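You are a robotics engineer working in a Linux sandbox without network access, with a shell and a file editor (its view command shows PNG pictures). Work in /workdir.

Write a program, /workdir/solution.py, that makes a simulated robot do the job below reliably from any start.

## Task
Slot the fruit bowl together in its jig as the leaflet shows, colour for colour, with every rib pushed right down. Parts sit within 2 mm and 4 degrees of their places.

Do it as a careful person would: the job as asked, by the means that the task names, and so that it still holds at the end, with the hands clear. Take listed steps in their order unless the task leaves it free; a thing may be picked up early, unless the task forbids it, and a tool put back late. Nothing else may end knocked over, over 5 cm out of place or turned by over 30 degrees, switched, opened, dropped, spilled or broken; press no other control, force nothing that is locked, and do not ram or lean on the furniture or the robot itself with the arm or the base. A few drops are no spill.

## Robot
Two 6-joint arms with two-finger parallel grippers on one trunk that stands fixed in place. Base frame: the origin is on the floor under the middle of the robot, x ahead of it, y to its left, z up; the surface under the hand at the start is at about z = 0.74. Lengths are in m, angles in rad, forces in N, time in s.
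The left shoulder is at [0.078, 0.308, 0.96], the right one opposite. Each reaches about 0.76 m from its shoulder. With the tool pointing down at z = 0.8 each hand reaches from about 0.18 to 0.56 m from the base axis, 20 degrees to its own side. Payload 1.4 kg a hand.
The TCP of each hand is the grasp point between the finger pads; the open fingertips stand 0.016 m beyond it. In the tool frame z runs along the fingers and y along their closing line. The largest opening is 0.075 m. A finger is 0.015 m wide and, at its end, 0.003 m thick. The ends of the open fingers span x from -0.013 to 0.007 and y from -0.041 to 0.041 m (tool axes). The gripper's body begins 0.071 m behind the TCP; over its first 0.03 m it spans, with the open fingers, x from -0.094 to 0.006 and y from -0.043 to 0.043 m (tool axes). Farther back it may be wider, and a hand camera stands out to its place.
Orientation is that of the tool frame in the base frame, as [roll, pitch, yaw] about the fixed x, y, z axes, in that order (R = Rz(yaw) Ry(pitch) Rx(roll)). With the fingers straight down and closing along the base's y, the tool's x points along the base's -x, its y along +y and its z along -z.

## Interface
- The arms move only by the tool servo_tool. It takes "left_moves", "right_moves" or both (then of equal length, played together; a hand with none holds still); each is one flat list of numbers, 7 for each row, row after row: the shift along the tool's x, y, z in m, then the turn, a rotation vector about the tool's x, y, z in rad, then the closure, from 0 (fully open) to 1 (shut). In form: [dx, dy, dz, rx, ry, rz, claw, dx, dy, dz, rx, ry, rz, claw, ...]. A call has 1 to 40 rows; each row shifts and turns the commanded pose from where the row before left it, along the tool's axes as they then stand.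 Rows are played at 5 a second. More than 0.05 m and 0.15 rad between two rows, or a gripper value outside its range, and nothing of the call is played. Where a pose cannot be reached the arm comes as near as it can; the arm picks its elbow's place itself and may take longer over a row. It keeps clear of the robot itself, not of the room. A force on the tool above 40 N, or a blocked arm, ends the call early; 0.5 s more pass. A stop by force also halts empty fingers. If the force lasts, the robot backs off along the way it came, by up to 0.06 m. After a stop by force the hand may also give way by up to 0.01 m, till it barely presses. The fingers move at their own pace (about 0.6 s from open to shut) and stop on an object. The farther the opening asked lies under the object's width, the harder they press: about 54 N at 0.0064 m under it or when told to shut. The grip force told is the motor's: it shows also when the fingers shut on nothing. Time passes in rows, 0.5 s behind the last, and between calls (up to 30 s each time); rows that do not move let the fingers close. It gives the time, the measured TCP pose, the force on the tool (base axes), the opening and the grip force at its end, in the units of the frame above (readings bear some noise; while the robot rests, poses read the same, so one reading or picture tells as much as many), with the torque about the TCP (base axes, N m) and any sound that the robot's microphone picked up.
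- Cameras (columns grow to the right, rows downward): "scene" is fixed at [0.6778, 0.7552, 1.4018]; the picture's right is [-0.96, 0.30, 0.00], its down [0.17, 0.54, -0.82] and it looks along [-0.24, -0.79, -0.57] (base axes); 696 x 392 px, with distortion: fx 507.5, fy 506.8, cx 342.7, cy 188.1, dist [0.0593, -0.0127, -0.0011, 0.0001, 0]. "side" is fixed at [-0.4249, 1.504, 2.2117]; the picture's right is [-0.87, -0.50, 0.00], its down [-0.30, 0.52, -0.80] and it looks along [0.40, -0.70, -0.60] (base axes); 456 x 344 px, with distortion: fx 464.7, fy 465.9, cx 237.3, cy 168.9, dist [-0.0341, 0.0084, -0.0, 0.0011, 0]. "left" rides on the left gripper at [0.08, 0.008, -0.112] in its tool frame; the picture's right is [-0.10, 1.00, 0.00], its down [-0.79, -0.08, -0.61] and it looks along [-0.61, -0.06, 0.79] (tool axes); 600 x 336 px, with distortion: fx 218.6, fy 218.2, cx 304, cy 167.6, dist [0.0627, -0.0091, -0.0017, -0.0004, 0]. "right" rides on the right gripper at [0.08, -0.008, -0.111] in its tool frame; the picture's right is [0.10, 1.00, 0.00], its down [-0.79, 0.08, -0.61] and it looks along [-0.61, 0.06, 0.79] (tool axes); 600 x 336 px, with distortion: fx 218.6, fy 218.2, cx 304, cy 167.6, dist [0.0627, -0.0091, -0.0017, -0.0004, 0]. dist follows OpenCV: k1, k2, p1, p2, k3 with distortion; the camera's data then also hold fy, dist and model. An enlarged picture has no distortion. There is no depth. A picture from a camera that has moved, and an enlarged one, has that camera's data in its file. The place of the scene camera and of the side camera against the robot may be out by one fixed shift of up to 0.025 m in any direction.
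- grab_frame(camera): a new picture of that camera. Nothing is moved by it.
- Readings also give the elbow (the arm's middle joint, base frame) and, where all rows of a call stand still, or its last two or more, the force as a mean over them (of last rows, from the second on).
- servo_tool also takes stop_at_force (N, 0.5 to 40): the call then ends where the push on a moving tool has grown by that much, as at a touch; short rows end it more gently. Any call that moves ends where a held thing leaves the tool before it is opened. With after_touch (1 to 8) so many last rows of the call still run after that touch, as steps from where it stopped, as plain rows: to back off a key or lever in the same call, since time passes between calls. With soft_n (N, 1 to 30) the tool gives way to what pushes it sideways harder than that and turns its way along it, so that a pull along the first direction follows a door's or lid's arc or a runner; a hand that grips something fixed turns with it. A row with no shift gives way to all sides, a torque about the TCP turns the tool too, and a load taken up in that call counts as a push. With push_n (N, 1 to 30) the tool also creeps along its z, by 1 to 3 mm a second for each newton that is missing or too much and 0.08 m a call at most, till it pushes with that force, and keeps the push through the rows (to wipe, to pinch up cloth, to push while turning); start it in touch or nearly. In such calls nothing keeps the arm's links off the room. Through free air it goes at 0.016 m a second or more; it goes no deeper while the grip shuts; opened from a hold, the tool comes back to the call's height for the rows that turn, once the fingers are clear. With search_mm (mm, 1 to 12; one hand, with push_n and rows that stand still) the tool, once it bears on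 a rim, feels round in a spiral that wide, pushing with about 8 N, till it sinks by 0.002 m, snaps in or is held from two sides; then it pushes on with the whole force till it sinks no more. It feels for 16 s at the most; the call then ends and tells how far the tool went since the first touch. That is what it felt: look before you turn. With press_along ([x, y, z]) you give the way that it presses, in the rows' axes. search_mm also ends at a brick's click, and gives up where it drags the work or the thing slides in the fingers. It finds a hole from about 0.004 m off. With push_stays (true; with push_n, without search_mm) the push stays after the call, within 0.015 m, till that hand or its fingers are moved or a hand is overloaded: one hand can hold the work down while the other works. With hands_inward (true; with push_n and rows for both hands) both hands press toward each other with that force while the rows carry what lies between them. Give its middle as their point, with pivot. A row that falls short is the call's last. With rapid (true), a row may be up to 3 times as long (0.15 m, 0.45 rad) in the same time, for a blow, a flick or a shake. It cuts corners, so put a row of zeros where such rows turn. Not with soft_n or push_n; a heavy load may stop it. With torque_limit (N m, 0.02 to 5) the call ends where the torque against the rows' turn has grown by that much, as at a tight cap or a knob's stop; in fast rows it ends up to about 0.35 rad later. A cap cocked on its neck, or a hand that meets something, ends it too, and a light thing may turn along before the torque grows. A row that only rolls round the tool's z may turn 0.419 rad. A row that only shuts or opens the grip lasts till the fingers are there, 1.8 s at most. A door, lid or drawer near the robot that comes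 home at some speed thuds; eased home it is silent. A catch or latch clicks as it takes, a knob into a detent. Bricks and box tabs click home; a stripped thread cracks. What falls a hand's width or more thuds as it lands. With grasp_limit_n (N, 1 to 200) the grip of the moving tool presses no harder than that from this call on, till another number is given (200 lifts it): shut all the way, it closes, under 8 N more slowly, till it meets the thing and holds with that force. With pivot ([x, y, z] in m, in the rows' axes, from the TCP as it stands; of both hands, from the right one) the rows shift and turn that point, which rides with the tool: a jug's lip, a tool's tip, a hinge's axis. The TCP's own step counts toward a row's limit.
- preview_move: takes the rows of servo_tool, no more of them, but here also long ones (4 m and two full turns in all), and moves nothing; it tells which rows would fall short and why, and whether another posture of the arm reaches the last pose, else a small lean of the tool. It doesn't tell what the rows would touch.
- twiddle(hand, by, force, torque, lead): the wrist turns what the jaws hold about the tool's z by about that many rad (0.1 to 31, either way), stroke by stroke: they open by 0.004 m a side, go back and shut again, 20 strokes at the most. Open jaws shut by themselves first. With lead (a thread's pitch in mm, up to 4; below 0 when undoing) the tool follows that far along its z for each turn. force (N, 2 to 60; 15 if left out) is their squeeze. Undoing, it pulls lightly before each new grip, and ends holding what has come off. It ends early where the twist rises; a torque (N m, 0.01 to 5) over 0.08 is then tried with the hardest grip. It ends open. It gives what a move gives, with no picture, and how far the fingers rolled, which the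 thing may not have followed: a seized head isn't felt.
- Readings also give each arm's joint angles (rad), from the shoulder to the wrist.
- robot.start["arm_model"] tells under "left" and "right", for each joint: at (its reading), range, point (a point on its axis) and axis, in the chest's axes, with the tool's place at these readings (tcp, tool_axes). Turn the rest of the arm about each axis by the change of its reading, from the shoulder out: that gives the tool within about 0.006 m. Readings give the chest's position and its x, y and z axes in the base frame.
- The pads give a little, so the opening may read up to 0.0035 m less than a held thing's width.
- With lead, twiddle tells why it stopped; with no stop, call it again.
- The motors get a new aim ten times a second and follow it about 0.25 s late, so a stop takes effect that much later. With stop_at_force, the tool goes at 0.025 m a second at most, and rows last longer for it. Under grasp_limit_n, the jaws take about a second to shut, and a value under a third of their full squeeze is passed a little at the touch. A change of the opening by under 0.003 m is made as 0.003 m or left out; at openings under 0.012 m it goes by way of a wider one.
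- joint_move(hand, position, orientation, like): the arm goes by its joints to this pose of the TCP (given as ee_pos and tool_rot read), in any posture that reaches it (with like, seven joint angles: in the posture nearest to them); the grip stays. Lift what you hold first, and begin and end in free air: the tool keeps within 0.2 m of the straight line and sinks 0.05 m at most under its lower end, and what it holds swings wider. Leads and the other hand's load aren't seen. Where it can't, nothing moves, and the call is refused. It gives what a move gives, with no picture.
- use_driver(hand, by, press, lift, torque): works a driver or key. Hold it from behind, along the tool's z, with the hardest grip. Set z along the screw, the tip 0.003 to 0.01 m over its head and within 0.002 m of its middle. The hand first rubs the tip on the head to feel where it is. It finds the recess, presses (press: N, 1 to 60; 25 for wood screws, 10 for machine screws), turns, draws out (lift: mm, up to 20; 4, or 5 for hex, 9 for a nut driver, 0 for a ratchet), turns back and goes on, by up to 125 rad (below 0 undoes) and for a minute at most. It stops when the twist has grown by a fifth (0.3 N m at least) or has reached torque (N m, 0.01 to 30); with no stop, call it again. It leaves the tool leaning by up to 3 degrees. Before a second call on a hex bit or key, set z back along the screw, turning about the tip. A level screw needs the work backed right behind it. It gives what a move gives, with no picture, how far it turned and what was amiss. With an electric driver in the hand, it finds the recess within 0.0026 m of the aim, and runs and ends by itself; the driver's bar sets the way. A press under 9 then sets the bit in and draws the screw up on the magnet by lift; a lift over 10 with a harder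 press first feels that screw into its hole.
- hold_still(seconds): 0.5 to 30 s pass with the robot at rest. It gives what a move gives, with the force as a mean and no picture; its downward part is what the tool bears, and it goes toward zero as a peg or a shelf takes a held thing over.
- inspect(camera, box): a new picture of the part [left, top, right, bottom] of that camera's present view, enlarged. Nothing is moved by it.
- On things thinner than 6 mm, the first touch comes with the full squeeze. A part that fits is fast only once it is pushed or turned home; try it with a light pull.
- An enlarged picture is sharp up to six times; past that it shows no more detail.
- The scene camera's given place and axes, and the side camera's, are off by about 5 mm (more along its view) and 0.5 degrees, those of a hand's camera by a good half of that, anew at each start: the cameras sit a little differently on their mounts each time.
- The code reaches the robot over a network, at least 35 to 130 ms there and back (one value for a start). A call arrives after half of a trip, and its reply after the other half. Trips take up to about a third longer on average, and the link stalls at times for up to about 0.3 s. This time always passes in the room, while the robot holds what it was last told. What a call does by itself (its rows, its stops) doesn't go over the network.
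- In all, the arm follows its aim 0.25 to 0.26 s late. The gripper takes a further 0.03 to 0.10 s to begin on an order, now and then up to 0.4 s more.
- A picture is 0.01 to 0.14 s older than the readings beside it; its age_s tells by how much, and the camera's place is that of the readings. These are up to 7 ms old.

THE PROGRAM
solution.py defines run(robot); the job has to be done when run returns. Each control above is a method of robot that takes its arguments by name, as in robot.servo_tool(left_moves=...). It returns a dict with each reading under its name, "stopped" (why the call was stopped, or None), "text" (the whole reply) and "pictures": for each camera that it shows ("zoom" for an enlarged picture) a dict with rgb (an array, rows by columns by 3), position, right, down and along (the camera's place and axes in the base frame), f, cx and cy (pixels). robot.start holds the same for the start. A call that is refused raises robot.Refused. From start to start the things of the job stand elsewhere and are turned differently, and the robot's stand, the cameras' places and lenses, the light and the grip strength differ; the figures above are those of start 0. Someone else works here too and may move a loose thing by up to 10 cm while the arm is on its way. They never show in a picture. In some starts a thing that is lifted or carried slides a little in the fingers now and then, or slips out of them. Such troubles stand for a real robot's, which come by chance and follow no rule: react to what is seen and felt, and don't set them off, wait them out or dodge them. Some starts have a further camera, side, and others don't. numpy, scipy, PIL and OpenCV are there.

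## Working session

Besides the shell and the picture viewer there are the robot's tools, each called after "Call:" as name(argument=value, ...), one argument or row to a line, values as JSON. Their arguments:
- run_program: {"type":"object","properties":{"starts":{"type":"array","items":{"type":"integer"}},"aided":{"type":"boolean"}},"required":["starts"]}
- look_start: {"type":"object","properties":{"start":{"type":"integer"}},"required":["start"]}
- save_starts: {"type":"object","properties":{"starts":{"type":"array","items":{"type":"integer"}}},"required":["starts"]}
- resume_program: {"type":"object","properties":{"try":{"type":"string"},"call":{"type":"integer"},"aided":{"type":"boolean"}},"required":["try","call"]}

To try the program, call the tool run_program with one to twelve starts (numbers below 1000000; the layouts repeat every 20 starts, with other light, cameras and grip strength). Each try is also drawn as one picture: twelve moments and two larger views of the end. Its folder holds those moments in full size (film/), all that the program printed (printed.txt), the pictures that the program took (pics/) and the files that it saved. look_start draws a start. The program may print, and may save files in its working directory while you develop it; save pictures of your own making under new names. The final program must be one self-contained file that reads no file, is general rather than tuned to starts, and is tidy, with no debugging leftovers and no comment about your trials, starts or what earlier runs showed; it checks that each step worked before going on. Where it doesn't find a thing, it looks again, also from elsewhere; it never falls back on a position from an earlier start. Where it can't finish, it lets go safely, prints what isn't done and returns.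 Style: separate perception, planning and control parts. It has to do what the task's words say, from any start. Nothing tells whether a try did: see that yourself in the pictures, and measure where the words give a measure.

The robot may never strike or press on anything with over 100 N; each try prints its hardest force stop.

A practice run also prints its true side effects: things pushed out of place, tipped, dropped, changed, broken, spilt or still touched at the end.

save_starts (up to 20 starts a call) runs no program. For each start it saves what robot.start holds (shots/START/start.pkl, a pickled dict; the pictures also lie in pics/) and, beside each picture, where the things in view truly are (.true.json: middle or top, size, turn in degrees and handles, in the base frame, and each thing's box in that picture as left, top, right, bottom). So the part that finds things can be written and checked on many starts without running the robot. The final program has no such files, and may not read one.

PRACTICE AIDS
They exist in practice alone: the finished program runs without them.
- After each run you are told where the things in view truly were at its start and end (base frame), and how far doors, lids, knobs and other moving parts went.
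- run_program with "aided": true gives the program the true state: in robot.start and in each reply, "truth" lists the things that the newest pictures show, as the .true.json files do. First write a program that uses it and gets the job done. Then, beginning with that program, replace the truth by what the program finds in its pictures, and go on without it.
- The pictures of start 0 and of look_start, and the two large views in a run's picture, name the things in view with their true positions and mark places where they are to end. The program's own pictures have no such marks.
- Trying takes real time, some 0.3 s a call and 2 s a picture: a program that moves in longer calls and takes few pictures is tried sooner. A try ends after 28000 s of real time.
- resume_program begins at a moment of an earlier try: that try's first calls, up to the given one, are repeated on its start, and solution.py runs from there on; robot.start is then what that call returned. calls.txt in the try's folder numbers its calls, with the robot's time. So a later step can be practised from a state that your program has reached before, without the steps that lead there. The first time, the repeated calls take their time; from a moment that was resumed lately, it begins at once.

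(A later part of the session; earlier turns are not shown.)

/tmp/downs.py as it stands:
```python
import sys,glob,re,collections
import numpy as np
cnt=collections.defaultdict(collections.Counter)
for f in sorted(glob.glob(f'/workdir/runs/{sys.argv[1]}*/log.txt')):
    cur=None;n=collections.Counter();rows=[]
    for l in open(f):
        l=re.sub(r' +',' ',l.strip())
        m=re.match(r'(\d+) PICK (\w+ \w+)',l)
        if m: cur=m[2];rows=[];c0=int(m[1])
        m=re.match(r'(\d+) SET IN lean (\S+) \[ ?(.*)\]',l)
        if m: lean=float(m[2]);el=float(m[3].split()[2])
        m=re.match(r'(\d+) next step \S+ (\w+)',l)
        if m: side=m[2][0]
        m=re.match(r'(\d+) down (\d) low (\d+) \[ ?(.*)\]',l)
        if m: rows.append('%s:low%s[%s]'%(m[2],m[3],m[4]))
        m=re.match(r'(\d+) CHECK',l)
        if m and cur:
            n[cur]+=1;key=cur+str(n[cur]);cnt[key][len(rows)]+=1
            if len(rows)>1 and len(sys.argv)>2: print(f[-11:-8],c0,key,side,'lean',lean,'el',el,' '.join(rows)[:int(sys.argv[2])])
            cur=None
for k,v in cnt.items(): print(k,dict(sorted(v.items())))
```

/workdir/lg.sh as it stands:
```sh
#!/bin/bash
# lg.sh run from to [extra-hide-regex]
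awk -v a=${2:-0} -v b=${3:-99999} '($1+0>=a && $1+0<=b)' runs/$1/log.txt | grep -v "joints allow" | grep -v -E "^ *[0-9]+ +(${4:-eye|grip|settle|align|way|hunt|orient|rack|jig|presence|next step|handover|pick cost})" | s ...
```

```bash
cd /workdir && cat > /tmp/tr.py <<'EOF'
import glob,re,sys,collections,numpy as np
R=collections.defaultdict(list)
for f in sorted(glob.glob('/workdir/runs/%s_start*/log.txt'%sys.argv[1])):
    row=[]
    for l in open(f):
        if ' TRIAL ' in l:
            n=l.split()[2];v=[list(map(float,x.split())) for x in re.findall(r'\[([^\]]*)\]',l)]
            e=v[0];ok=e[2]+0.87*abs(e[4])<14
            R[n].append((ok,e[2],e[4],v[1][2]));row.append('%s:%s%.0f/%.0f'%(n,'' if ok else '!',e[2],e[4]))
        if 'DRIFTED' in l: row.append('DRIFT')
    print(f.split('start')[1][:3],' '.join(row))
for n,v in R.items():
    v=np.array(v);print(n,len(v),'ok %.2f'%v[:,0].mean(),'slid rms %.1f'%np.sqrt((v[:,3]**2).mean()))
EOF
python3 /tmp/tr.py 025; python3 /tmp/downs.py 025 400 | cut -c1-420
```

```text
160 570 short oak2 r lean 0.0 el 88.7 0:low9[-1.5 0.5 26.4 -0.2 -0.1 0.5] 1:low9[-0.1 0.3 5.8 0.5 -0.0 0.0]
161 577 short maple1 r lean 0.0 el 158.1 0:low6[-1.8 1.1 20.2 0.6 1.2 -0.9] 1:low5[-1.9 1.2 19.7 0.8 1.0 -0.9] 2:low5[-1.4 1.1 20.1 0.7 0.6 -0.7] 3:low6[-1.8 1.5 17.8 1.1 -0.5 -0.6] 4:low3[-1.5 1.3 16.9 1.1 -0.7 -0.5] 0:low2[-2.1 1.1 14.7 0.7 -0.2 -0.5] 1:low2[-2.0 1.1 15.7 0.9 0.6 -0.5] 2:low3[-2.0 1.3 14.6 1.1 -0.0 -0.5] 3:low3[-2.3 0.9 13.9 0.8 1.4 -0.5] 4:low4[-2.2 1.0 12.4 1.0 0.8 -0.5]
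161 949 short maple2 r lean 0.0 el 94.2 0:low7[1.7 0.6 18.0 1.1 -0.8 0.8] 1:low7[0.3 -0.5 3.3 -0.1 0.1 0.1]
162 33 long walnut1 l lean 0.0 el 94.0 0:low0[0.4 -0.7 12.6 0.1 0.1 -0.6] 1:low0[-3.6 -0.4 2.0 -1.0 0.2 0.1]
162 447 long walnut5 r lean 0.0 el 112.9 0:low0[0.1 -2.1 14.0 -0.3 0.2 -0.5] 1:low0[0.2 -2.5 14.1 -0.9 0.1 -0.6] 2:low0[0.3 -2.2 14.1 -0.9 0.1 -0.3] 3:low0[0.7 2.0 2.9 0.2 -0.2 0.3]
162 702 long walnut7 r lean 0.0 el 117.8 0:low0[3.4 -0.4 15.9 -0.2 -1.0 0.5] 1:low0[3.2 -1.9 15.5 -0.2 -1.4 0.3] 2:low0[3.0 -2.2 15.4 -0.7 -1.4 0.2] 3:low0[3.3 -1.3 15.4 -1.2 -1.5 0.2] 4:low0[3.4 -0.8 15.4 -1.0 -1.6 -0.2] 0:low0[2.6 1.9 4.1 -1.3 -1.4 1.1]
163 632 short maple1 r lean 0.0 el 167.3 0:low6[-0.3 0.3 15.7 1.4 0.0 -0.1] 1:low6[-0.7 0.7 15.8 1.3 -0.0 0.0] 2:low5[-0.7 0.7 15.6 1.0 -0.4 -0.0] 3:low6[-0.3 0.4 14.5 0.5 -1.2 -0.1] 4:low4[-0.7 0.5 16.1 0.6 -0.0 -0.0] 0:low6[-1.2 0.5 15.9 0.5 0.5 0.2] 1:low6[-1.1 0.3 15.6 0.2 0.3 0.2] 2:low6[-1.3 0.2 16.1 0.2 1.5 0.0] 3:low6[-1.0 0.1 15.2 0.1 1.3 0.2] 4:low7[-0.9 -0.3 14.0 0.1 1.6 0.0] 0:low5[-0.6 -0.0 12.5 0.7 0.6 
163 786 short maple2 l lean 0.0 el 182.3 0:low3[-0.6 0.5 19.4 0.5 0.8 -0.2] 1:low2[0.2 0.3 14.0 0.3 -2.3 -0.1] 2:low4[0.6 0.3 12.4 0.2 -3.1 -0.1] 3:low6[0.3 0.1 13.6 -0.1 -2.7 -0.0] 4:low8[-0.0 0.5 14.6 0.4 -2.0 -0.1] 0:low9[-0.5 0.5 16.8 0.5 -0.5 -0.0] 1:low9[-0.1 0.4 15.6 0.2 -1.6 -0.1] 2:low10[-0.1 0.6 15.9 0.3 -1.5 -0.2] 3:low11[0.2 0.6 14.5 0.3 -2.3 -0.2] 4:low11[-0.4 0.1 16.3 -0.4 -1.3 -0.1] 0:low11[0.1 0.4 17.
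163 1062 short maple3 l lean 0.0 el 168.5 0:low0[0.3 0.1 14.0 -0.4 2.0 -0.4] 1:low2[-0.1 0.3 13.2 -0.1 2.9 -0.3] 2:low5[0.2 0.4 14.0 0.0 2.5 -0.3] 3:low7[0.6 0.4 15.5 0.0 1.6 -0.3] 4:low7[-0.3 -0.1 13.9 0.1 2.8 -0.0] 0:low9[1.0 -0.3 18.9 -0.1 -0.1 0.2] 1:low9[0.1 -0.2 6.1 -0.0 -0.5 0.1]
165 616 short maple1 r lean 0.0 el 139.3 0:low11[-0.9 1.3 26.7 2.3 -0.1 -0.2] 1:low9[-0.8 0.9 25.5 1.3 -0.2 -0.4] 2:low11[-0.9 1.0 24.6 1.2 -1.2 -0.3] 3:low10[-0.8 1.3 23.5 1.7 -0.8 -0.5] 4:low5[-0.7 1.0 22.1 1.2 -0.0 -0.4] 0:low6[-0.7 0.9 20.2 1.0 -0.1 -0.3] 1:low6[-0.7 0.9 19.8 1.1 0.1 -0.3] 2:low6[-0.8 1.0 19.3 1.3 0.3 -0.3] 3:low6[-0.5 0.7 18.3 1.2 0.4 -0.4] 4:low7[-0.4 0.6 17.8 1.3 0.3 -0.4] 0:low2[-0.6 0.9 11.0
166 332 long maple2 r lean 8.0 el 83.5 0:low3[-1.2 0.7 9.7 4.5 0.2 -0.0] 1:low3[-0.0 0.9 0.3 2.9 0.0 -0.0]
174 626 short maple1 r lean 0.0 el 160.6 0:low6[-2.7 1.9 24.9 1.6 0.5 -0.5] 1:low5[-2.4 1.3 23.7 1.2 0.7 -0.4] 2:low5[-1.6 0.7 21.4 0.3 0.0 -0.4] 3:low6[-1.4 0.7 19.0 0.8 -0.0 -0.4] 4:low6[-1.2 0.9 17.7 0.8 -0.5 -0.3] 0:low6[-0.8 0.6 17.1 0.4 -0.1 -0.2] 1:low6[-0.7 0.5 16.5 0.3 -0.3 -0.1] 2:low7[-0.7 0.5 16.2 0.3 -0.3 0.0] 3:low7[-0.6 0.4 14.6 0.2 -0.3 0.1] 4:low7[-0.9 0.8 12.0 0.6 0.2 0.1]
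175 324 long maple2 r lean 4.0 el 78.8 0:low5[-0.8 0.8 10.2 4.5 -0.0 -0.1] 1:low5[-0.7 0.8 7.8 3.3 0.5 -0.1]
175 631 short maple1 r lean 0.0 el 149.6 0:low8[-0.1 -0.3 19.4 0.6 0.7 -0.3] 1:low8[-0.7 0.5 19.2 0.8 0.1 -0.1] 2:low7[-0.7 0.4 18.2 0.5 -0.3 -0.1] 3:low6[-0.9 0.7 18.5 0.7 0.7 -0.0] 4:low6[-0.6 0.5 16.4 0.6 0.1 -0.1] 0:low6[-1.1 0.5 18.0 0.5 1.5 -0.1] 1:low7[-1.1 0.8 16.6 0.8 0.2 -0.1] 2:low6[-1.2 0.8 17.4 0.8 1.2 -0.1] 3:low7[-1.2 0.8 15.3 0.7 0.2 -0.1] 4:low6[-1.7 0.6 15.7 0.7 2.4 -0.1] 0:low6[-0.2 0.9 10.6 0.4 -1
long walnut1 {1: 11, 2: 1}
long walnut2 {1: 12}
long padauk1 {1: 11}
long padauk2 {1: 11}
long maple1 {1: 11}
long maple2 {1: 9, 2: 2}
short walnut1 {1: 11}
short padauk1 {1: 11}
short padauk2 {1: 11}
short oak1 {1: 11}
short oak2 {1: 10, 2: 1}
short maple1 {1: 6, 10: 2, 11: 3}
short maple2 {1: 9, 2: 1, 15: 1}
long walnut3 {1: 1}
long walnut4 {1: 1}
long walnut5 {4: 1}
long walnut6 {1: 1}
long walnut7 {6: 1}
long walnut8 {1: 1}
long walnut9 {1: 1}
long walnut10 {1: 1}
long walnut11 {1: 1}
long walnut12 {1: 1}
long walnut13 {1: 1}
long walnut14 {1: 1}
short maple3 {7: 1}Traceback (most recent call last):
  File "/tmp/tr.py", line 7, in <module>
    n=l.split()[2];v=[list(map(float,x.split())) for x in re.findall(r'\[([^\]]*)\]',l)]
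                      ~~~~^^^^^^^^^^^^^^^^^^^^^^
ValueError: could not convert string to float: '0.12,'
```

```bash
cd /workdir && cat src/d_search.py && head -40 runs/025_start162/log.txt | cut -c1-220
```

```text
# ======================================================================================
# Perception: searching for things
# ======================================================================================

def search(view, bodies, movers, motions, reach=4):
    """How well the picture suits the movers' edges after each of these motions (about 0 to 1)."""
    marks = Marks(view, bodies, 1)
    rows = np.flatnonzero([body in movers for body in marks.bodies])
    if len(rows) < 20:
        return np.zeros(len(motions))
    rows = rows[np.linspace(0, len(rows) - 1, min(len(rows), 150)).astype(int)]
    points = np.array([carry(marks.bodies[k].pose, marks.local[k]) for k in rows])
    steps = marks.steps[rows]
    steps = steps / (0.4 * (steps ** 2).sum(1, keepdims=True))
    across = reach * marks.normals[rows]
    picture = cv2.GaussianBlur(view.rgb, (0, 0), reach / 2)
    scores = []
    for part in np.array_split(inv(view.eye.pose) @ motions, len(motions) // 4000 + 1):
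        seen = carry(part, points)
        seen[..., 2] = np.maximum(seen[..., 2], NEAR)
        pixels = view.pixels(seen)
        change = view.sample(pixels + across, picture) - view.sample(pixels - across, picture)
        inside = ((pixels > 0) & (pixels < view.size)).all(-1)
        scores.append((np.clip(np.einsum("ijk,jk->ij", change, steps), -0.5, 1) * inside).mean(1))
    return np.concatenate(scores)


def best_apart(poses, scores, count, mm, degrees):
    """The best scored poses, each differing by this much from all better ones."""
    poses, kept = poses[np.argsort(-scores)[:2000]], []
    while len(poses) and len(kept) < count:
        kept.append(poses[0])
        poses = poses[(np.abs(gap(poses[0], poses)) > sigma(mm, degrees)).any(1)]
    return kept


def steps(*ranges):
    """All pose changes made of these shifts (mm) and turns (degrees), one range for each of the six."""
    table = np.array(list(itertools.product(*map(np.atleast_1d, ranges)))) * sigma(1, 1)
    changes = np.tile(np.eye(4), (len(table), 1, 1))
    changes[:, :3, 3], changes[:, :3, :3] = table[:, :3], Rotation.from_rotvec(table[:, 3:]).as_matrix()
    return changes


def hunt(views, bodies, body, poses, spread, count=3, margin=0.0):
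    """Moves the body to the one of these poses that fits best, if that is better by the margin; gives its support."""
    scores = sum(search(view, bodies, [body], poses @ inv(body.pose)) for view in views)
    found, present = [], body.pose
    for guess in [present] + best_apart(poses, scores, count, 4, 2):
        body.pose = guess
        support = Fit(views, bodies, [Belief(body, spread)]).support(body)
        found.append((support + margin * (guess is present), support, body.pose))
    _, support, body.pose = max(found, key=lambda entry: entry[0])
    note("  hunt", np.array([entry[1] for entry in found]) * 100, gap(present, body.pose) / U6)
    return support


def flat(mm, degrees):
    """The doubt about something that stands on the table."""
    return sigma((mm, mm, 0.1), (0.01, 0.01, degrees))


def find_jig(view, eye_doubt):
    """The jig as one picture shows it, its x pointing away from the robot; None if it isn't seen."""
    shifts, solids = steps(range(-250, 251, 8), range(-500, 501, 8), 0, 0, 0, 0), jig_solids()
    guesses = [Body(solids, shift(*WORK_MIDDLE, TABLE_HEIGHT + PLATE * MM) @ spin(Z, yaw * DEG)) for yaw in range(-90, 90, 4)]
    poses = np.concatenate([shifts @ guess.pose for guess in guesses])
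    scores = np.concatenate([search(view, [guess], [guess], shifts) for guess in guesses])
    told, found = view.eye.pose, []
    for pose in best_apart(poses, scores, 8, 20, 15):
        jig, view.eye.pose = Body(solids, pose), told
        fit = Fit([view], [jig], [Belief(jig, flat(20, 5)), Belief(view.eye, eye_doubt)], (12, 8, 5, 3))
        found.append((fit.support(jig), jig))
    view.eye.pose = told
    support, jig = max(found, key=lambda entry: entry[0])
    note("jig", np.round(sorted(entry[0] for entry in found), 2) * 100)
    return jig if support > 0.62 else None


def woods(view):
    """For each pixel, the name of the colour that it is nearest to, with the light judged by the table."""
    shades = view.rgb[view.valid]
    light = np.median(shades[shades.sum(1) > np.median(shades.sum(1))], axis=0) / TABLE_COLOUR
    palette = {name: np.mean(faces, axis=0) for name, faces in COLOURS.items()} | {"gripper": GRIPPER_COLOUR}
    ratio = np.log(np.maximum(view.rgb / light, 4)[:, :, None] / list(palette.values()))
    brightness = ratio.mean(-1, keepdims=True)
    unlike = (((ratio - brightness) / 0.12) ** 2).sum(-1) + (brightness[..., 0] / 0.35) ** 2
    return np.array(list(palette))[unlike.argmin(-1)]


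def share(view, mask, poses, points):
    """For each pose, how much of these points falls on the mask."""
    mask = cv2.GaussianBlur(mask.astype(np.float32), (0, 0), 1.5)
    mask[[0, -1]] = mask[:, [0, -1]] = 0
    parts = []
    for part in np.array_split(inv(view.eye.pose) @ poses, len(poses) // 20000 + 1):
        seen = carry(part, points)
        seen[..., 2] = np.maximum(seen[..., 2], NEAR)
        parts.append(view.sample(view.pixels(seen), mask).mean(1))
    return np.concatenate(parts)


def spine(pattern):
    """Points just under a rib's upper edge."""
    return np.array([(x, 0, pattern.top(x) - 2) for x in np.linspace(-0.95, 0.95, 25) * pattern.half_length]) * MM


IN_RACK = sigma((5, 0.8, 0.2), (2, 0.2, 0.5))


def find_rack(view, middle, kind, others):
    """The rack of this kind of rib near `middle`, as (support, rack, ribs). Its red ribs give it away."""
    patterns = [pattern for pattern in PATTERNS if pattern.kind == kind for _ in pattern.seats()]
    solids, slots, colours = rack_solids(len(patterns)), rack_slots(len(patterns)), woods(view)
    red = next(pattern for pattern in patterns if pattern.wood == "padauk")
    poses = shift(*middle[:2], TABLE_HEIGHT + PLATE * MM) @ steps(
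        range(-180, 181, 8), range(-240, 241, 8), 0, 0, 0, range(-90, 90, 3))
    candidates = []
    for pose in best_apart(poses, share(view, colours == "padauk", poses, spine(red)), 3, (90, 25, 25), 20):
        rib = Rib(red, pose)
        hunt([view], others + [rib], rib, pose @ steps(range(-40, 41, 8), range(-16, 17, 2), 0, 0, 0, range(-8, 9, 2)),
             flat(6, 2), 2)
        for slot in slots:
            rack = Body(solids, rib.pose @ inv(slot))
            screens = [Body([red.hull], rack.pose @ other, modelled=False) for other in slots]
            fit = Fit([view], others + screens + [rack], [Belief(rack, flat(6, 1))], (8, 4))
            candidates.append((fit.support(rack), rack))
    found = []
    for _, rack in sorted(candidates, key=lambda entry: -entry[0])[:3]:
        places = rack.pose @ np.array(slots)
        shares = [share(view, colours == pattern.wood, places, spine(patterns[0])[4:-4]) for pattern in patterns]
        ribs = [Rib(patterns[k], places[slot]) for k, slot in zip(*linear_sum_assignment(shares, maximize=True))]
        fit = Fit([view], others + [rack] + ribs, [Belief(rack, flat(3, 1))] + [Belief(rib, IN_RACK, rack) for rib in ribs])
        found.append((min(fit.support(rack), fit.support(*ribs)), rack, ribs))
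        note("rack", kind, np.array([fit.support(rack), fit.support(*ribs)]) * 100, rack.pose[:3, 3] / MM, " ".join(r.pattern.wood for r in sorted(ribs, key=lambda r: r.pose[1, 3])), np.array([fit.support(r) for r in ribs]) * 100)
    return max(found, key=lambda entry: entry[0])


def clues(view, sketch, wood):
    """For each pixel, whether it speaks for (1) or against (-1) an unknown rib of this wood, or tells nothing (0)."""
    spots = carry(inv(view.eye.pose), grid(range(250, 620, 10), range(-500, 500, 10), TABLE_HEIGHT / MM))
    u, v = view.pixels(spots[spots[:, 2] > NEAR]).clip(0, view.size - 1).astype(int).T
    bare = (sketch.face[v, u] == 0) & view.valid[v, u]
    light = np.median(view.rgb[v[bare], u[bare]], axis=0) / TABLE_COLOUR if bare.sum() > 50 else 1
    faces = [(name, colour) for name, pair in COLOURS.items() for colour in pair] + [("table", TABLE_COLOUR)]
    ratio = np.log(np.maximum(view.rgb / light, 4)[:, :, None] / [colour for _, colour in faces])
    brightness = ratio.mean(-1, keepdims=True)
    unlike = (((ratio - brightness) / 0.04) ** 2).sum(-1) + (brightness[..., 0] / 0.3) ** 2
    alike = np.array([name == wood for name, _ in faces])[unlike.argmin(-1)]
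    expected = np.zeros(len(sketch.colours), np.uint8)
    for body, solid, first in sketch.drawn:
        expected[first:first + len(solid.faces)] = isinstance(body, Rib) and body.pattern.wood == wood
    return (2.0 * alike - 1) * view.valid * (cv2.dilate(expected[sketch.face], np.ones((3, 3))) == 0)


class Evidence:
    """What several views say for or against a lost rib of one wood, in each cell of the space over the table."""

    CELL = 4
    LOW, HIGH = np.array([180, -640, round(TABLE_HEIGHT / MM) - CELL]), np.array([800, 640, round(TABLE_HEIGHT / MM) + 150])

    def __init__(self, views, things, wood):
        axes = [np.arange(low, high, self.CELL) for low, high in zip(self.LOW, self.HIGH)]
        self.cells = grid(*axes).astype(np.float32)
        votes = np.zeros(len(self.cells))
        for view in views:
            sketch, seen = Sketch(view, things), carry(inv(view.eye.pose), self.cells)
            seen[:, 2] = np.maximum(seen[:, 2], NEAR)
            u, v = (view.pixels(seen) + 0.5).clip(0, view.size - 1).astype(int).T
            shown = (seen[:, 2] < sketch.depth[v, u] + 2 * MM) & (u % (view.size[0] - 1) > 0) & (v % (view.size[1] - 1) > 0)
            votes += shown * clues(view, sketch, wood)[v, u]
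        self.votes = np.pad(votes.reshape([len(axis) for axis in axes])[1:-1, 1:-1, 1:-1] / len(views), 1, constant_values=-1)

    def score(self, poses, points):
        index = np.round((carry(poses, points) / MM - self.LOW) / self.CELL).astype(int)
        return self.votes[tuple(np.moveaxis(index.clip(0, np.array(self.votes.shape) - 1), -1, 0))].mean(-1)


def find_rib(views, things, rib, hints):
    """Moves a lost rib to where these views show it, however it lies; gives its support. Hints are likely poses."""
    pattern, random = rib.pattern, np.random.default_rng(0)
    evidence = Evidence(views, things, pattern.wood)
    places = np.r_[pattern.crossings[0] - PITCH, pattern.crossings][:, None] + (PITCH / 3, 2 * PITCH / 3)
    points = np.array([(x, 0, pattern.bottom(x) + part * (pattern.top(x) - pattern.bottom(x)))
                       for x in places.ravel() if abs(x) < pattern.half_length - 3 for part in (0.1, 0.5, 0.9)]) * MM
    middle = frame(points.mean(0))
    weights = np.maximum(evidence.votes.ravel(), 1e-4) ** 4
    poses = np.tile(np.eye(4), (60000, 1, 1))
    poses[:, :3, 3] = evidence.cells[random.choice(len(weights), len(poses), p=weights / weights.sum())]
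    angles = random.uniform(-np.pi, np.pi, (len(poses), 3)) * (1, 0.25, 1) * random.uniform(0, 1, (len(poses), 1)) ** (0, 1, 0)
    poses[:, :3, :3] = Rotation.from_euler("xyz", angles).as_matrix()
    poses[:, :3, 3] -= (poses[:, :3, :3] @ random.choice(points, len(poses))[..., None])[..., 0]
    parents = np.array(best_apart(poses, evidence.score(poses, points), 60, (25, 12, 12), (40, 12, 12)))
    parents = np.r_[parents, parents @ middle @ spin(X, np.pi) @ inv(middle), hints]
    for size in np.geomspace(1, 0.1, 14):
        changes = random.normal(0, size, (300, 6)) * sigma((25, 10, 10), (30, 6, 6)) * (random.random((300, 6)) < 0.6)
        children = parents[:, None] @ middle @ np.array([np.eye(4)] + [nudge(step) for step in changes]) @ inv(middle)
        scores = np.array([evidence.score(family, points) for family in children])
        parents = children[np.arange(len(parents)), scores.argmax(1)]
    found = []
    for guess in best_apart(parents, scores.max(1), 8, (8, 4, 4), (15, 3, 3)):
        rib.pose = guess
        fit = Fit(views, things + [rib], [Belief(rib, sigma(6, (12, 3, 3)), at=middle)], (6, 4, 3, 3))
        found.append((fit.support(rib), evidence.score(rib.pose[None], points)[0], rib.pose))
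    note("find rib", np.array([entry[0] for entry in found]) * 100, np.array([entry[1] for entry in found]) * 100)
    support, _, rib.pose = max(found, key=lambda entry: entry[0] + entry[1])
    return support


   1   take aim left [0.0 0.0 0.0 0.0 0.0 0.0]
   2   take aim right [0.0 0.0 0.0 0.0 0.0 0.0]
   3 jig [27.0 29.0 30.0 47.0 58.0 69.0 91.0 91.0]
   3 way left 1.5 0.991 False
   6 orient left [0.74, 0.75, 0.5, 0.74] [ -9.8  -6.2 -15.2   1.6  -0.8   1.6]
   6 way left 1.5 0.951 False
   9 orient left [0.85, 0.85, 0.63, 0.85] [-2.0  2.0  1.1  0.1 -0.0  0.0]
   9 way left 1.5 0.944 False
  12 orient left [0.82, 0.82, 0.51, 0.82] [-2.4 -1.5 -0.8 -0.2  0.1  0.2]
  12 way right 1.5 0.964 False
  15 orient right [0.84, 0.83, 0.6, 0.83] [ 16.7  -6.2 -14.8  -0.2   0.8   0.8]
  15 way right 1.5 0.95 False
  18 orient right [0.92, 0.92, 0.92, 0.62] [ 4.8  0.4 -1.9  0.1 -0.3 -0.2]
  18 way right 1.5 0.943 False
  21 orient right [0.89, 0.89, 0.89, 0.55] [ 5.4 -0.6 -1.2  0.0 -0.4 -0.4]
  21 way left 1.5 0.944 False
  24  eye left [-4.2 -1.1 -2.0 -0.3  0.2  0.5] sup 0.85
  24   hunt [60.1 60.0 61.1] [10.2  5.2 -0.0  0.0 -0.0 -0.5]
  24   hunt [24.9 24.8 26.3] [32.2  7.5 -0.0 -0.0 -0.0 -1.8]
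  24   hunt [18.8 24.6 25.1] [43.1  7.4 -0.0  0.0  0.0  6.1]
  24 rack long [76.1 69.7] [538.3 219.5 749.0] padauk walnut maple walnut maple padauk [65.8 65.3 66.5 63.7 69.8 66.7]
  24 rack long [57.1 61.8] [541.9 251.2 749.0] walnut maple walnut maple padauk padauk [65.7 65.5 62.4  0.5 69.7 66.9]
  24 rack long [43.8 44.5] [545.5 282.5 749.0] padauk walnut maple padauk walnut maple [65.9  0.1 59.5 24.0  0.1 68.2]
  24   hunt [44.4 45.5 45.5] [ 7.2  6.4  0.0  0.0 -0.0 -2.8]
  24   hunt [24.9 21.3 23.4] [ 1.7  6.5  0.0  0.0 -0.0  0.1]
  24   hunt [ 5.4 12.0 18.4] [ 27.6 -13.0   0.0  -0.0   0.0  -9.5]
  24 rack short [26.4 25.4] [534.3 332.7 749.0] walnut padauk padauk oak oak maple maple [62.2 50.9 27.7  0.7  0.0  0.0  0.1]
  24 rack short [42.1 55.3] [520.7 237.6 749.0] oak walnut maple padauk maple padauk oak [58.8 64.4 47.8 59.8  1.2 61.2 56.5]
  24 rack short [23.5  9.2] [552.1 394.9 749.0] padauk padauk oak oak maple maple walnut [ 3.6 51.4  0.2  0.1  0.1  0.1  2.3]
  24 way right 1.5 0.943 False
  27  eye right [ 6.5 -0.3 -4.2 -0.0 -0.0 -0.1] sup 0.76
  27   hunt [47.8 47.6 47.1] [-0.1 -4.8 -0.0 -0.0  0.0  1.6]
  27   hunt [45.3 54.5 55.0] [26.5  3.6 -0.0  0.0  0.0 -0.1]
  27   hunt [44.6 42.9 42.8] [ 3.6 -2.7  0.0  0.0  0.0  1.8]
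  27 rack long [38.8 26.1] [ 466.4 -400.4  749.0] maple maple padauk walnut padauk walnut [30.3 32.9 53.3 22.9  1.5  0.9]
  27 rack long [36.3 20.6] [ 462.3 -432.7  749.0] walnut maple maple padauk walnut padauk [30.3  0.4 56.2 23.7  1.2  0.3]
  27 rack long [25.8 30.1] [ 507.1 -214.1  749.0] maple walnut walnut maple padauk padauk [37.4 57.1  7.3  2.3 21.4 28.7]
  27   hunt [70.0 70.2 77.3] [-7.6 -5.4 -0.0 -0.0  0.0  2.3]
  27   hunt [74.4 74.6 74.6] [ 5.7  2.8  0.0  0.0  0.0 -0.5]
  27   hunt [40.3 39.3 38.4] [ 3.0 -3.2  0.0  0.0  0.0  1.7]
```

```bash
cd /workdir && sed -i 's/x.split()))/x.replace(","," ").split()))/' /tmp/tr.py && python3 /tmp/tr.py 025; ls runs/025_start162/pics | head -20
```

```text
160 saw2y:11/2 hook:8/0 saw3:9/-0 straight:10/-0 old:7/0 saw2:10/2 old:9/-0 hook:9/-0 saw2:!14/2 straight:9/0 saw3:11/2 DRIFT
161 old:!28/-0 straight:!29/1 hook:!27/0 saw2:!26/-1 saw3:!14/1 saw2y:!17/3 old:!22/2 DRIFT
162 
163 saw3:!13/4 hook:10/1 old:10/2 straight:!15/0 DRIFT
165 old:!16/0 saw2y:!14/3 hook:!19/-1 saw2:!21/2 saw3:!20/2 straight:!18/0 hook:6/-2 old:!24/-0 straight:!16/1 saw2:6/2 saw2y:6/-0 saw3:!21/2 hook:6/-2 straight:11/1 saw3:!21/-0 old:!26/-0 DRIFT
166 saw3:!15/4 saw2y:!13/5 hook:8/-1 straight:9/2 old:11/0 saw2:10/3 DRIFT
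171 old:!16/4 saw3:!17/0 hook:7/-0 saw2y:!18/-0 saw2:!20/1 straight:14/0 old:7/0 saw2:6/0 saw2y:8/0 hook:8/0 saw3:7/0 straight:8/1 saw2:!17/-0 saw2y:!15/1 hook:8/0 old:!17/0 saw3:5/0 straight:!17/0
172 saw2y:4/0 saw3:4/-1 old:5/-0 straight:6/-1 hook:5/-0 saw2:5/-0 old:4/1 saw2:6/0 straight:!20/-2 hook:5/-1 saw2y:3/-1 saw3:4/-1 saw3:!13/3 hook:3/-1 saw2y:4/-1 straight:5/0 old:4/-1 saw2:4/-1
173 saw3:!14/2 saw2y:8/-0 straight:6/1 old:6/1 hook:5/1 saw2:8/-0 saw3:5/-0 old:6/0 saw2y:!24/-0 hook:9/0 straight:!29/-0 saw2:!25/0 saw3:!13/3 straight:!25/1 saw2y:!24/-0 saw2:!24/-0 hook:!50/-2 old:7/2 DRIFT
174 saw2y:!16/-0 hook:!17/2 saw3:!20/1 straight:!26/1 DRIFT
175 saw2:5/2 hook:6/0 saw2y:!16/1 saw3:!13/3 old:!27/-1 straight:!14/2 straight:!14/2 old:7/-0 saw2y:!20/4 saw2:!20/0 DRIFT
177 hook:8/-0 straight:8/0 saw2:!16/0 saw3:!14/2 saw2y:!15/1 old:!17/-0 hook:!18/-0 saw2y:9/0 saw3:!18/-0 saw2:9/-0 old:!18/-0 straight:!26/-0 old:9/-0 straight:8/0 saw3:8/-0 hook:8/-1 saw2y:9/-0 saw2:8/-2
saw2y 20 ok 0.45 slid rms 2.0
hook 22 ok 0.77 slid rms 1.0
saw3 22 ok 0.36 slid rms 2.3
straight 23 ok 0.48 slid rms 1.1
old 23 ok 0.57 slid rms 1.1
saw2 20 ok 0.55 slid rms 1.5
000_left.json
000_left.png
000_right.json
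000_right.png
000_scene.json
000_scene.png
000_side.json
000_side.png
003_scene.json
003_scene.png
008_left.json
008_left.png
011_left.json
011_left.png
015_left.json
015_left.png
019_right.json
019_right.png
022_right.json
022_right.png
```

```bash
cd /workdir && for s in 161 174 173; do echo == $s; grep -h "TRIAL" runs/025_start$s/log.txt | cut -c1-200; done; grep -n "" runs/025_start161/log.txt | awk '$2>=470 && $2<=505' | cut -d: -f2- | cut -c1-170 | grep -v settle | head -70
```

```text
== 161
 625 TRIAL old [ 0.4  0.8 28.3  0.3 -0.3 -0.9] slid [-0.36, 0.66, -0.33] from [ 0.6  0.2  2.0  0.5 -0.8 -0.3]
 671 TRIAL straight [-1.3  2.6 29.0  2.0  0.7 -0.4] slid [-0.2  1.5 -0.8] from [-0.2  1.7  0.2  0.9  0.1 -0.6]
 718 TRIAL hook [-1.5  4.5 27.1  3.0  0.4  0.1] slid [-0.0  0.2 -1.2] from [-1.4  4.2  0.5  2.4  0.6  0.1]
 765 TRIAL saw2 [-1.5  3.2 26.2  1.1 -0.9  0.3] slid [0.29, 0.08, -0.13] from [-1.4  4.0 -3.4  0.8  0.1  0.2]
 820 TRIAL saw3 [-2.3  2.2 14.0  1.4  1.0  0.2] slid [-0.4 -1.9 -1.4] from [-1.8  2.3 -0.8  0.8  0.5  0.1]
 850 TRIAL saw2y [-1.8  0.8 17.4  0.6  3.3 -0.8] slid [ 1.7  0.5 -3.6] from [-0.6 -0.2  1.8 -0.1 -0.1 -0.2]
 898 TRIAL old [-1.9  1.3 22.2  0.7  1.5 -0.9] slid [-0.41, 0.27, -0.99] from [-1.7  1.1 -4.6  1.1  0.9 -0.7]
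== 174
 665 TRIAL saw2y [ 0.3  0.0 16.0  0.2 -0.5 -0.1] slid [-0.8 -1.2  0.3] from [-0.7  0.4 -1.4  0.5 -0.1  0.0]
 695 TRIAL hook [-1.3  0.2 17.0 -0.0  1.9 -0.1] slid [-0.6 -0.2 -2.4] from [-1.2  1.1  1.2 -0.1  0.4 -0.1]
 744 TRIAL saw3 [-1.2  1.1 20.0  1.4  0.9 -0.4] slid [-0.7 -1.0 -2.3] from [-2.0  1.4 -1.9  1.4  0.5 -0.0]
 792 TRIAL straight [-2.7  1.9 26.5  1.9  0.9 -0.2] slid [-0.17, -0.09, -0.97] from [-2.6  1.8 -2.6  1.6  1.0 -0.1]
== 173
 699 TRIAL saw3 [-0.7  0.4 13.6  0.1  2.2  0.4] slid [-0.5 -1.6 -2.7] from [-0.5 -0.3 -0.3 -0.4 -0.6 -0.2]
 713 TRIAL saw2y [-0.6  0.2  8.3 -0.2 -0.2 -0.0] slid [0.03, 0.33, 0.03] from [-0.3 -0.1 -0.7 -0.3  0.1 -0.1]
 745 TRIAL straight [-0.7  0.1  6.4 -0.2  0.8  0.2] slid [-0.4 -1.5 -1.1] from [-1.1 -0.2  0.4 -0.3 -1.1 -0.1]
 769 TRIAL old [-1.0  0.6  6.4 -0.1  1.2  0.3] slid [-0.5 -1.4 -1.3] from [-0.3 -0.3  0.3 -0.3 -1.0 -0.2]
 778 TRIAL hook [-0.8  0.3  4.9 -0.1  0.8  0.1] slid [-0.4 -2.3 -1.0] from [-0.5 -0.3 -2.4 -0.2 -0.6 -0.2]
 791 TRIAL saw2 [-0.7  0.1  8.1 -0.4 -0.3  0.1] slid [-0.3, 0.46, 0.14] from [-0.2 -0.2 -0.9 -0.5 -0.1 -0.2]
 806 TRIAL saw3 [-0.8  0.4  5.3 -0.5 -0.2  0.3] slid [-0.11, 0.43, 0.21] from [ 0.2 -0.3  2.0 -0.5 -0.1 -0.1]
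 824 TRIAL old [-0.8 -0.6  5.8 -1.1  0.1  0.0] slid [-0.07, 0.45, 0.1] from [-0.1 -0.4  0.9 -1.0  0.0 -0.2]
 838 TRIAL saw2y [ 0.9  2.6 24.4 -0.3 -0.2  0.0] slid [0.34, -0.02, -0.64] from [-0.5 -0.3  1.2 -0.7  0.2 -0.1]
 851 TRIAL hook [-0.5 -0.3  8.7 -1.1  0.2  0.1] slid [-0.11, 0.27, -0.04] from [ 0.5 -0.4 -2.9 -0.7 -0.2 -0.2]
 879 TRIAL straight [ 1.4 -0.9 29.2 -2.0 -0.5 -0.3] slid [0.39, -0.69, 0.2] from [ 1.0 -0.6  6.3 -2.0 -0.5 -0.3]
 886 TRIAL saw2 [ 0.9  3.5 24.7 -1.1  0.4 -0.0] slid [-0.0 -1.9 -1.3] from [ 0.0 -0.3 -4.0 -1.0 -0.2 -0.2]
 906 TRIAL saw3 [-0.7  0.4 12.9 -0.1  2.7  0.4] slid [-0.5 -1.6 -3.1] from [-0.1 -0.5  0.2  0.2 -0.8 -0.3]
 917 TRIAL straight [ 0.9  2.0 24.8 -0.4  0.6 -0.0] slid [-0.0 -2.0 -1.4] from [-0.1  0.3 -0.6 -0.4 -0.9 -0.3]
 950 TRIAL saw2y [ 1.0  4.0 24.5 -0.6 -0.3  0.8] slid [0.42, 0.31, -0.78] from [-0.6 -0.2  0.2 -0.8  0.4  0.0]
 985 TRIAL saw2 [ 1.0  4.0 24.4 -0.6 -0.1  0.1] slid [0.08, 0.21, -0.63] from [ 0.3  0.1  0.4 -0.9 -0.2 -0.3]
1030 TRIAL hook [11.1  5.3 50.1  1.1 -1.9  0.1] slid [-0.8  0.3 -1.4] from [ 6.5  3.7 20.1  0.8 -0.2  0.2]
1053 TRIAL old [-1.3  0.2  7.4  0.2  2.0  0.4] slid [ 1.2  2.2 -2.0] from [-0.3  0.6 -1.3 -0.7 -0.1  0.0]
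 470  eye right [ 0.0  0.1 -0.0 -0.0 -0.0  0.1] sup 0.76
 470 presence 0.75 [118.8 147.5] [ 0.0 -0.2  0.0 -0.2  0.0  0.0]
 473  eye right [-0.5  0.0  0.2 -0.0 -0.1 -0.0] sup 0.74
 477  eye right [ 0.2 -0.3  0.2  0.1  0.1  0.1] sup 0.71
 478 grasp right [ 1.3  0.2 -0.2 -0.4  0.3 -0.0] width 6 6
 479 next step 4.5 right [-1.3 -0.0 21.6]
 479 SET IN lean 0.0 [ 50.3  99.7 100.8  81.9 176.2  51.3]
 479 way right 1.0 0.89 False
 481 way left 1.5 0.955 False
 485  eye left [ 1.3 -0.5  0.4 -0.0  0.0  0.1] sup 0.82
 485  eye right [-0.1 -1.2  0.0  0.1  0.0 -0.1] sup 0.75
 485  grip [-0.0  0.8 -0.1  0.0  0.2 -0.2] sup [0.69, 0.6] doubt [0.3 0.2 0.2 0.3 0.2 0.1]
 488  eye left [ 0.5 -0.2  0.2 -0.0 -0.0  0.0] sup 0.83
 488  eye right [-0.0 -0.0 -0.2 -0.1 -0.0 -0.1] sup 0.74
 488  grip [ 0.1  0.0  0.1 -0.1 -0.1  0.0] sup [0.68, 0.55] doubt [0.3 0.2 0.2 0.3 0.2 0.1]
 488  align [-0.5  0.3 -1.0 -0.3 -0.0  0.3]
 491  eye left [ 0.6 -0.2  0.2 -0.0 -0.1 -0.0] sup 0.81
 491  eye right [-0.0  0.4  0.0 -0.1 -0.0 -0.0] sup 0.73
 491  grip [ 0.1  0.0  0.1 -0.1 -0.0 -0.0] sup [0.63, 0.5] doubt [0.4 0.2 0.3 0.3 0.2 0.1]
 491  align [-1.4 -0.2 -1.4 -0.1  0.5 -0.1]
 496  eye left [ 0.4 -0.0  0.2  0.0 -0.1 -0.0] sup 0.81
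 496  eye right [ 0.3 -0.2  0.1  0.0 -0.0  0.1] sup 0.72
 496  grip [ 0.1  0.0  0.1 -0.0 -0.1  0.0] sup [0.66, 0.49] doubt [0.4 0.2 0.3 0.3 0.2 0.1]
 496  align [-0.2 -0.4 -1.7 -0.1  0.3 -0.0]
 499  eye left [ 0.4 -0.7 -0.1 -0.1 -0.1  0.0] sup 0.82
 499  eye right [ 0.6  0.1 -0.2  0.0  0.0 -0.0] sup 0.69
 499  grip [-0.2  0.2  0.1  0.3  0.1  0.0] sup [0.79, 0.6] doubt [0.3 0.3 0.3 0.4 0.2 0.1]
 499 down 0 low 0 [ 0.1  0.3  1.2  0.5 -0.3 -0.0]
 504  eye left [-0.5  0.1  0.1 -0.0  0.0  0.0] sup 0.85
 504  eye right [-0.2 -0.6  0.0  0.1  0.1 -0.1] sup 0.72
 504 CHECK short padauk rib [-0.0  0.3  0.0  0.5  0.1  0.1] sup [80.0 69.0 76.0 80.0 76.0 78.0 66.0 83.0 71.0] z [-0.1 -0.2  0.0 -0.3  0.1 -0.3  0.0  0.3  0.0]
 504 pick cost 7.3
 504 PICK short oak rib right [ 0.0  0.0 24.6] [0.26, 0.0, -0.97] 20 0 tool [0.26, -0.04, -0.97]
 505   take aim left [ 3.7 12.6 -9.0 -1.6 -5.5  3.7]
```

```bash
cd /workdir && ls runs/025_start162/pics | sed -n 20,34p; ls runs/025_start161/look* | tr '\n' ' ' | sed 's#runs/025_start161/##g' | cut -c1000-2400
```

```text
022_right.png
026_right.json
026_right.png
029_left.json
029_left.png
033_right.json
033_right.png
039_left.json
039_left.png
040_right.json
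040_right.png
050_left.json
050_left.png
052_left.json
052_left.png
g look0402.jpg look0405.jpg look0408.jpg look0411.jpg look0414.jpg look0419.jpg look0427.jpg look0430.jpg look0433.jpg look0441.jpg look0444.jpg look0447.jpg look0450.jpg look0454.jpg look0457.jpg look0462.jpg look0470.jpg look0473.jpg look0477.jpg look0485.jpg look0488.jpg look0491.jpg look0496.jpg look0499.jpg look0504.jpg look0512.jpg look0514.jpg look0517.jpg look0525.jpg look0528.jpg look0531.jpg look0534.jpg look0539.jpg look0547.jpg look0549.jpg look0551.jpg look0559.jpg look0562.jpg look0566.jpg look0569.jpg look0572.jpg look0577.jpg look0585.jpg look0587.jpg look0589.jpg look0597.jpg look0600.jpg look0610.jpg look0619.jpg look0622.jpg look0625.jpg look0628.jpg look0638.jpg look0648.jpg look0658.jpg look0668.jpg look0671.jpg look0674.jpg look0684.jpg look0694.jpg look0704.jpg look0714.jpg look0718.jpg look0721.jpg look0731.jpg look0741.jpg look0751.jpg look0761.jpg look0765.jpg look0770.jpg look0773.jpg look0776.jpg look0786.jpg look0796.jpg look0806.jpg look0816.jpg look0820.jpg look0825.jpg look0835.jpg look0842.jpg look0845.jpg look0850.jpg look0855.jpg look0865.jpg look0875.jpg look0885.jpg look0895.jpg look0898.jpg look0902.jpg look0905.jpg look0908.jpg look0912.jpg look0916.jpg look0920.jpg look0926.jpg look0929.jpg look0932.jpg look0936.jpg look0940.jpg look0944.jpg look0949.jpg look0957.jpg look0959.jpg look0962.jpg look0970.jpg look0973.jpg look0978.jpg look0981
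```

```bash
cd /workdir && ./lg.sh 025_start161 577 672 "eye|grip" 130 | head -110
```

```text
 577 CHECK short oak rib [ 0.0 0.2 0.4 0.4 -0.1 0.1] sup [76.0 71.0 78.0 81.0 79.0 76.0 68.0 84.0 87.0 81.0 69.0] z [ 0.2 -0.0 0.1
 577 pick cost 8.3
 577 PICK short maple rib right [ 0.0 0.0 40.9] [0.26, 0.0, -0.97] 20 0 tool [0.26, -0.03, -0.97]
 578 take aim left [ 2.8 8.0 3.0 -1.1 -3.4 1.5]
 579 take aim right [ 0.0 -15.7 -21.1 11.6 -6.6 0.1]
 579 way left 1.5 0.935 False
 582 way right 0.96 0.86 False
 585 presence 0.82 [58.0 61.0] [ 0.0 -0.1 0.0 0.2 0.0 -0.1]
 586 settle right [-0.5 0.9 1.3 0.1 0.0 -0.2]
 588 settle right [-0.0 1.1 1.2 -0.0 -0.1 0.2]
 590 grasp right [-0.4 -1.1 -1.5 -0.1 0.1 -0.2] width 6 6
 591 next step 4.4 right [ 0.0 0.0 42.5]
 591 way right 1.0 0.91 False
 593 way left 1.5 0.917 False
 600 align [ 0.7 1.1 -0.2 0.4 -0.1 0.1]
 600 settle right [-0.7 -1.1 0.2 -0.4 0.1 -0.1]
 601 settle right [ 2.3 0.9 3.2 0.0 -0.3 0.1]
 602 settle right [-2.1 -0.7 3.7 -0.3 0.6 0.1]
 603 settle right [ 0.4 0.2 3.8 -0.1 0.0 0.1]
 604 settle right [ 0.4 0.2 3.7 -0.1 0.0 0.1]
 605 settle right [ 0.3 0.2 3.6 -0.1 0.0 0.1]
 606 settle right [ 0.4 0.2 3.8 -0.1 0.0 0.1]
 607 settle right [ 0.4 0.2 3.7 -0.1 0.0 0.1]
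 610 align [-1.0 0.4 -3.6 0.7 -0.1 -0.0]
 610 settle right [ 1.0 -0.4 3.6 -0.7 0.1 0.0]
 611 settle right [ 1.3 0.4 3.4 -0.5 0.0 0.1]
 612 settle right [ 1.4 0.4 3.2 -0.5 0.0 0.1]
 613 settle right [ 1.2 0.3 1.8 -0.6 0.3 0.1]
 614 settle right [-0.9 -0.6 1.9 -0.8 0.7 0.1]
 615 settle right [ 1.5 0.3 2.4 -0.6 0.2 0.1]
 616 settle right [-0.8 -0.6 2.1 -0.8 0.7 -0.0]
 617 settle right [ 0.7 0.3 2.4 -0.6 0.3 0.0]
 619 align [-0.6 0.5 -1.6 1.3 -0.5 -0.1]
 622 align [ 0.6 0.2 2.0 0.5 -0.8 -0.3]
 625 TRIAL old [ 0.4 0.8 28.3 0.3 -0.3 -0.9] slid [-0.36, 0.66, -0.33] from [ 0.6 0.2 2.0 0.5 -0.8 -0.3]
 628 align [-0.4 1.3 -0.1 0.6 0.2 -0.5]
 628 settle right [ 0.4 -1.3 0.1 -0.6 -0.2 0.5]
 629 settle right [ 0.9 -1.1 -0.0 -0.5 -0.2 0.5]
 630 settle right [ 0.8 -1.3 -0.0 -0.6 -0.2 0.4]
 631 settle right [ 0.7 -1.1 0.2 -0.5 -0.2 0.4]
 632 settle right [ 0.6 -1.1 0.1 -0.5 -0.2 0.4]
 633 settle right [ 0.7 -1.0 0.2 -0.5 -0.2 0.4]
 634 settle right [ 0.7 -1.0 0.2 -0.5 -0.2 0.4]
 635 settle right [ 0.6 -1.1 0.2 -0.5 -0.2 0.4]
 638 align [-0.4 1.7 0.4 0.8 0.4 -0.5]
 638 settle right [ 0.4 -1.7 -0.3 -0.8 -0.4 0.5]
 639 settle right [ 0.7 -1.5 -0.2 -0.9 -0.3 0.5]
 640 settle right [ 0.7 -1.5 -0.2 -0.9 -0.3 0.5]
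 641 settle right [ 0.6 -1.6 -0.3 -0.8 -0.3 0.5]
 642 settle right [ 0.5 -1.0 -0.3 -0.7 -0.3 0.5]
 643 settle right [ 0.4 -1.0 -0.2 -0.7 -0.3 0.5]
 644 settle right [ 0.4 -1.0 -0.2 -0.7 -0.3 0.5]
 645 settle right [ 0.4 -1.0 -0.2 -0.7 -0.3 0.5]
 648 align [-0.3 1.9 0.5 1.1 0.4 -0.5]
 648 settle right [ 0.4 -1.9 -0.4 -1.1 -0.4 0.5]
 649 settle right [ 0.6 -1.6 -0.3 -1.0 -0.4 0.5]
 650 settle right [ 0.6 -1.6 -0.3 -1.0 -0.4 0.5]
 651 settle right [ 0.6 -1.6 -0.3 -1.0 -0.4 0.5]
 652 settle right [ 0.6 -1.6 -0.3 -1.0 -0.4 0.5]
 653 settle right [ 0.6 -1.6 -0.3 -1.0 -0.4 0.5]
 654 settle right [ 0.6 -1.6 -0.3 -1.0 -0.4 0.5]
 655 settle right [ 0.6 -1.6 -0.3 -1.0 -0.4 0.5]
 658 align [-0.3 1.8 0.2 1.0 0.0 -0.5]
 658 settle right [ 0.3 -1.8 -0.2 -1.0 -0.0 0.5]
 659 settle right [ 0.3 -1.7 0.1 -1.0 -0.0 0.5]
 660 settle right [ 0.3 -1.7 0.1 -1.0 -0.0 0.5]
 661 settle right [ 0.3 -1.7 0.1 -1.0 -0.0 0.5]
 662 settle right [ 0.3 -1.7 0.1 -1.0 -0.0 0.5]
 663 settle right [ 0.3 -1.7 0.1 -1.0 -0.0 0.5]
 664 settle right [ 0.2 -1.7 0.1 -1.0 -0.0 0.5]
 665 settle right [ 0.2 -1.8 0.1 -1.0 -0.0 0.5]
 668 align [-0.2 1.7 0.2 0.9 0.1 -0.6]
 671 hunt [56.1 55.1 52.8 55.3] [-0.7 1.3 0.1 1.5 0.3 -0.2]
 671 slid [-1.6 1.8 1.4 2.0 1.1 -0.0]
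 671 TRIAL straight [-1.3 2.6 29.0 2.0 0.7 -0.4] slid [-0.2 1.5 -0.8] from [-0.2 1.7 0.2 0.9 0.1 -0.6]
```

```bash
cd /workdir && python3 -c "
import cv2,numpy as np
a=[cv2.resize(cv2.imread('runs/025_start162/pics/%s.png'%n),None,fx=1.6,fy=1.6,interpolation=cv2.INTER_CUBIC) for n in ('029_left','039_left')]
cv2.imwrite('/tmp/s.png',np.vstack(a))"
```

```text
(no output)
```

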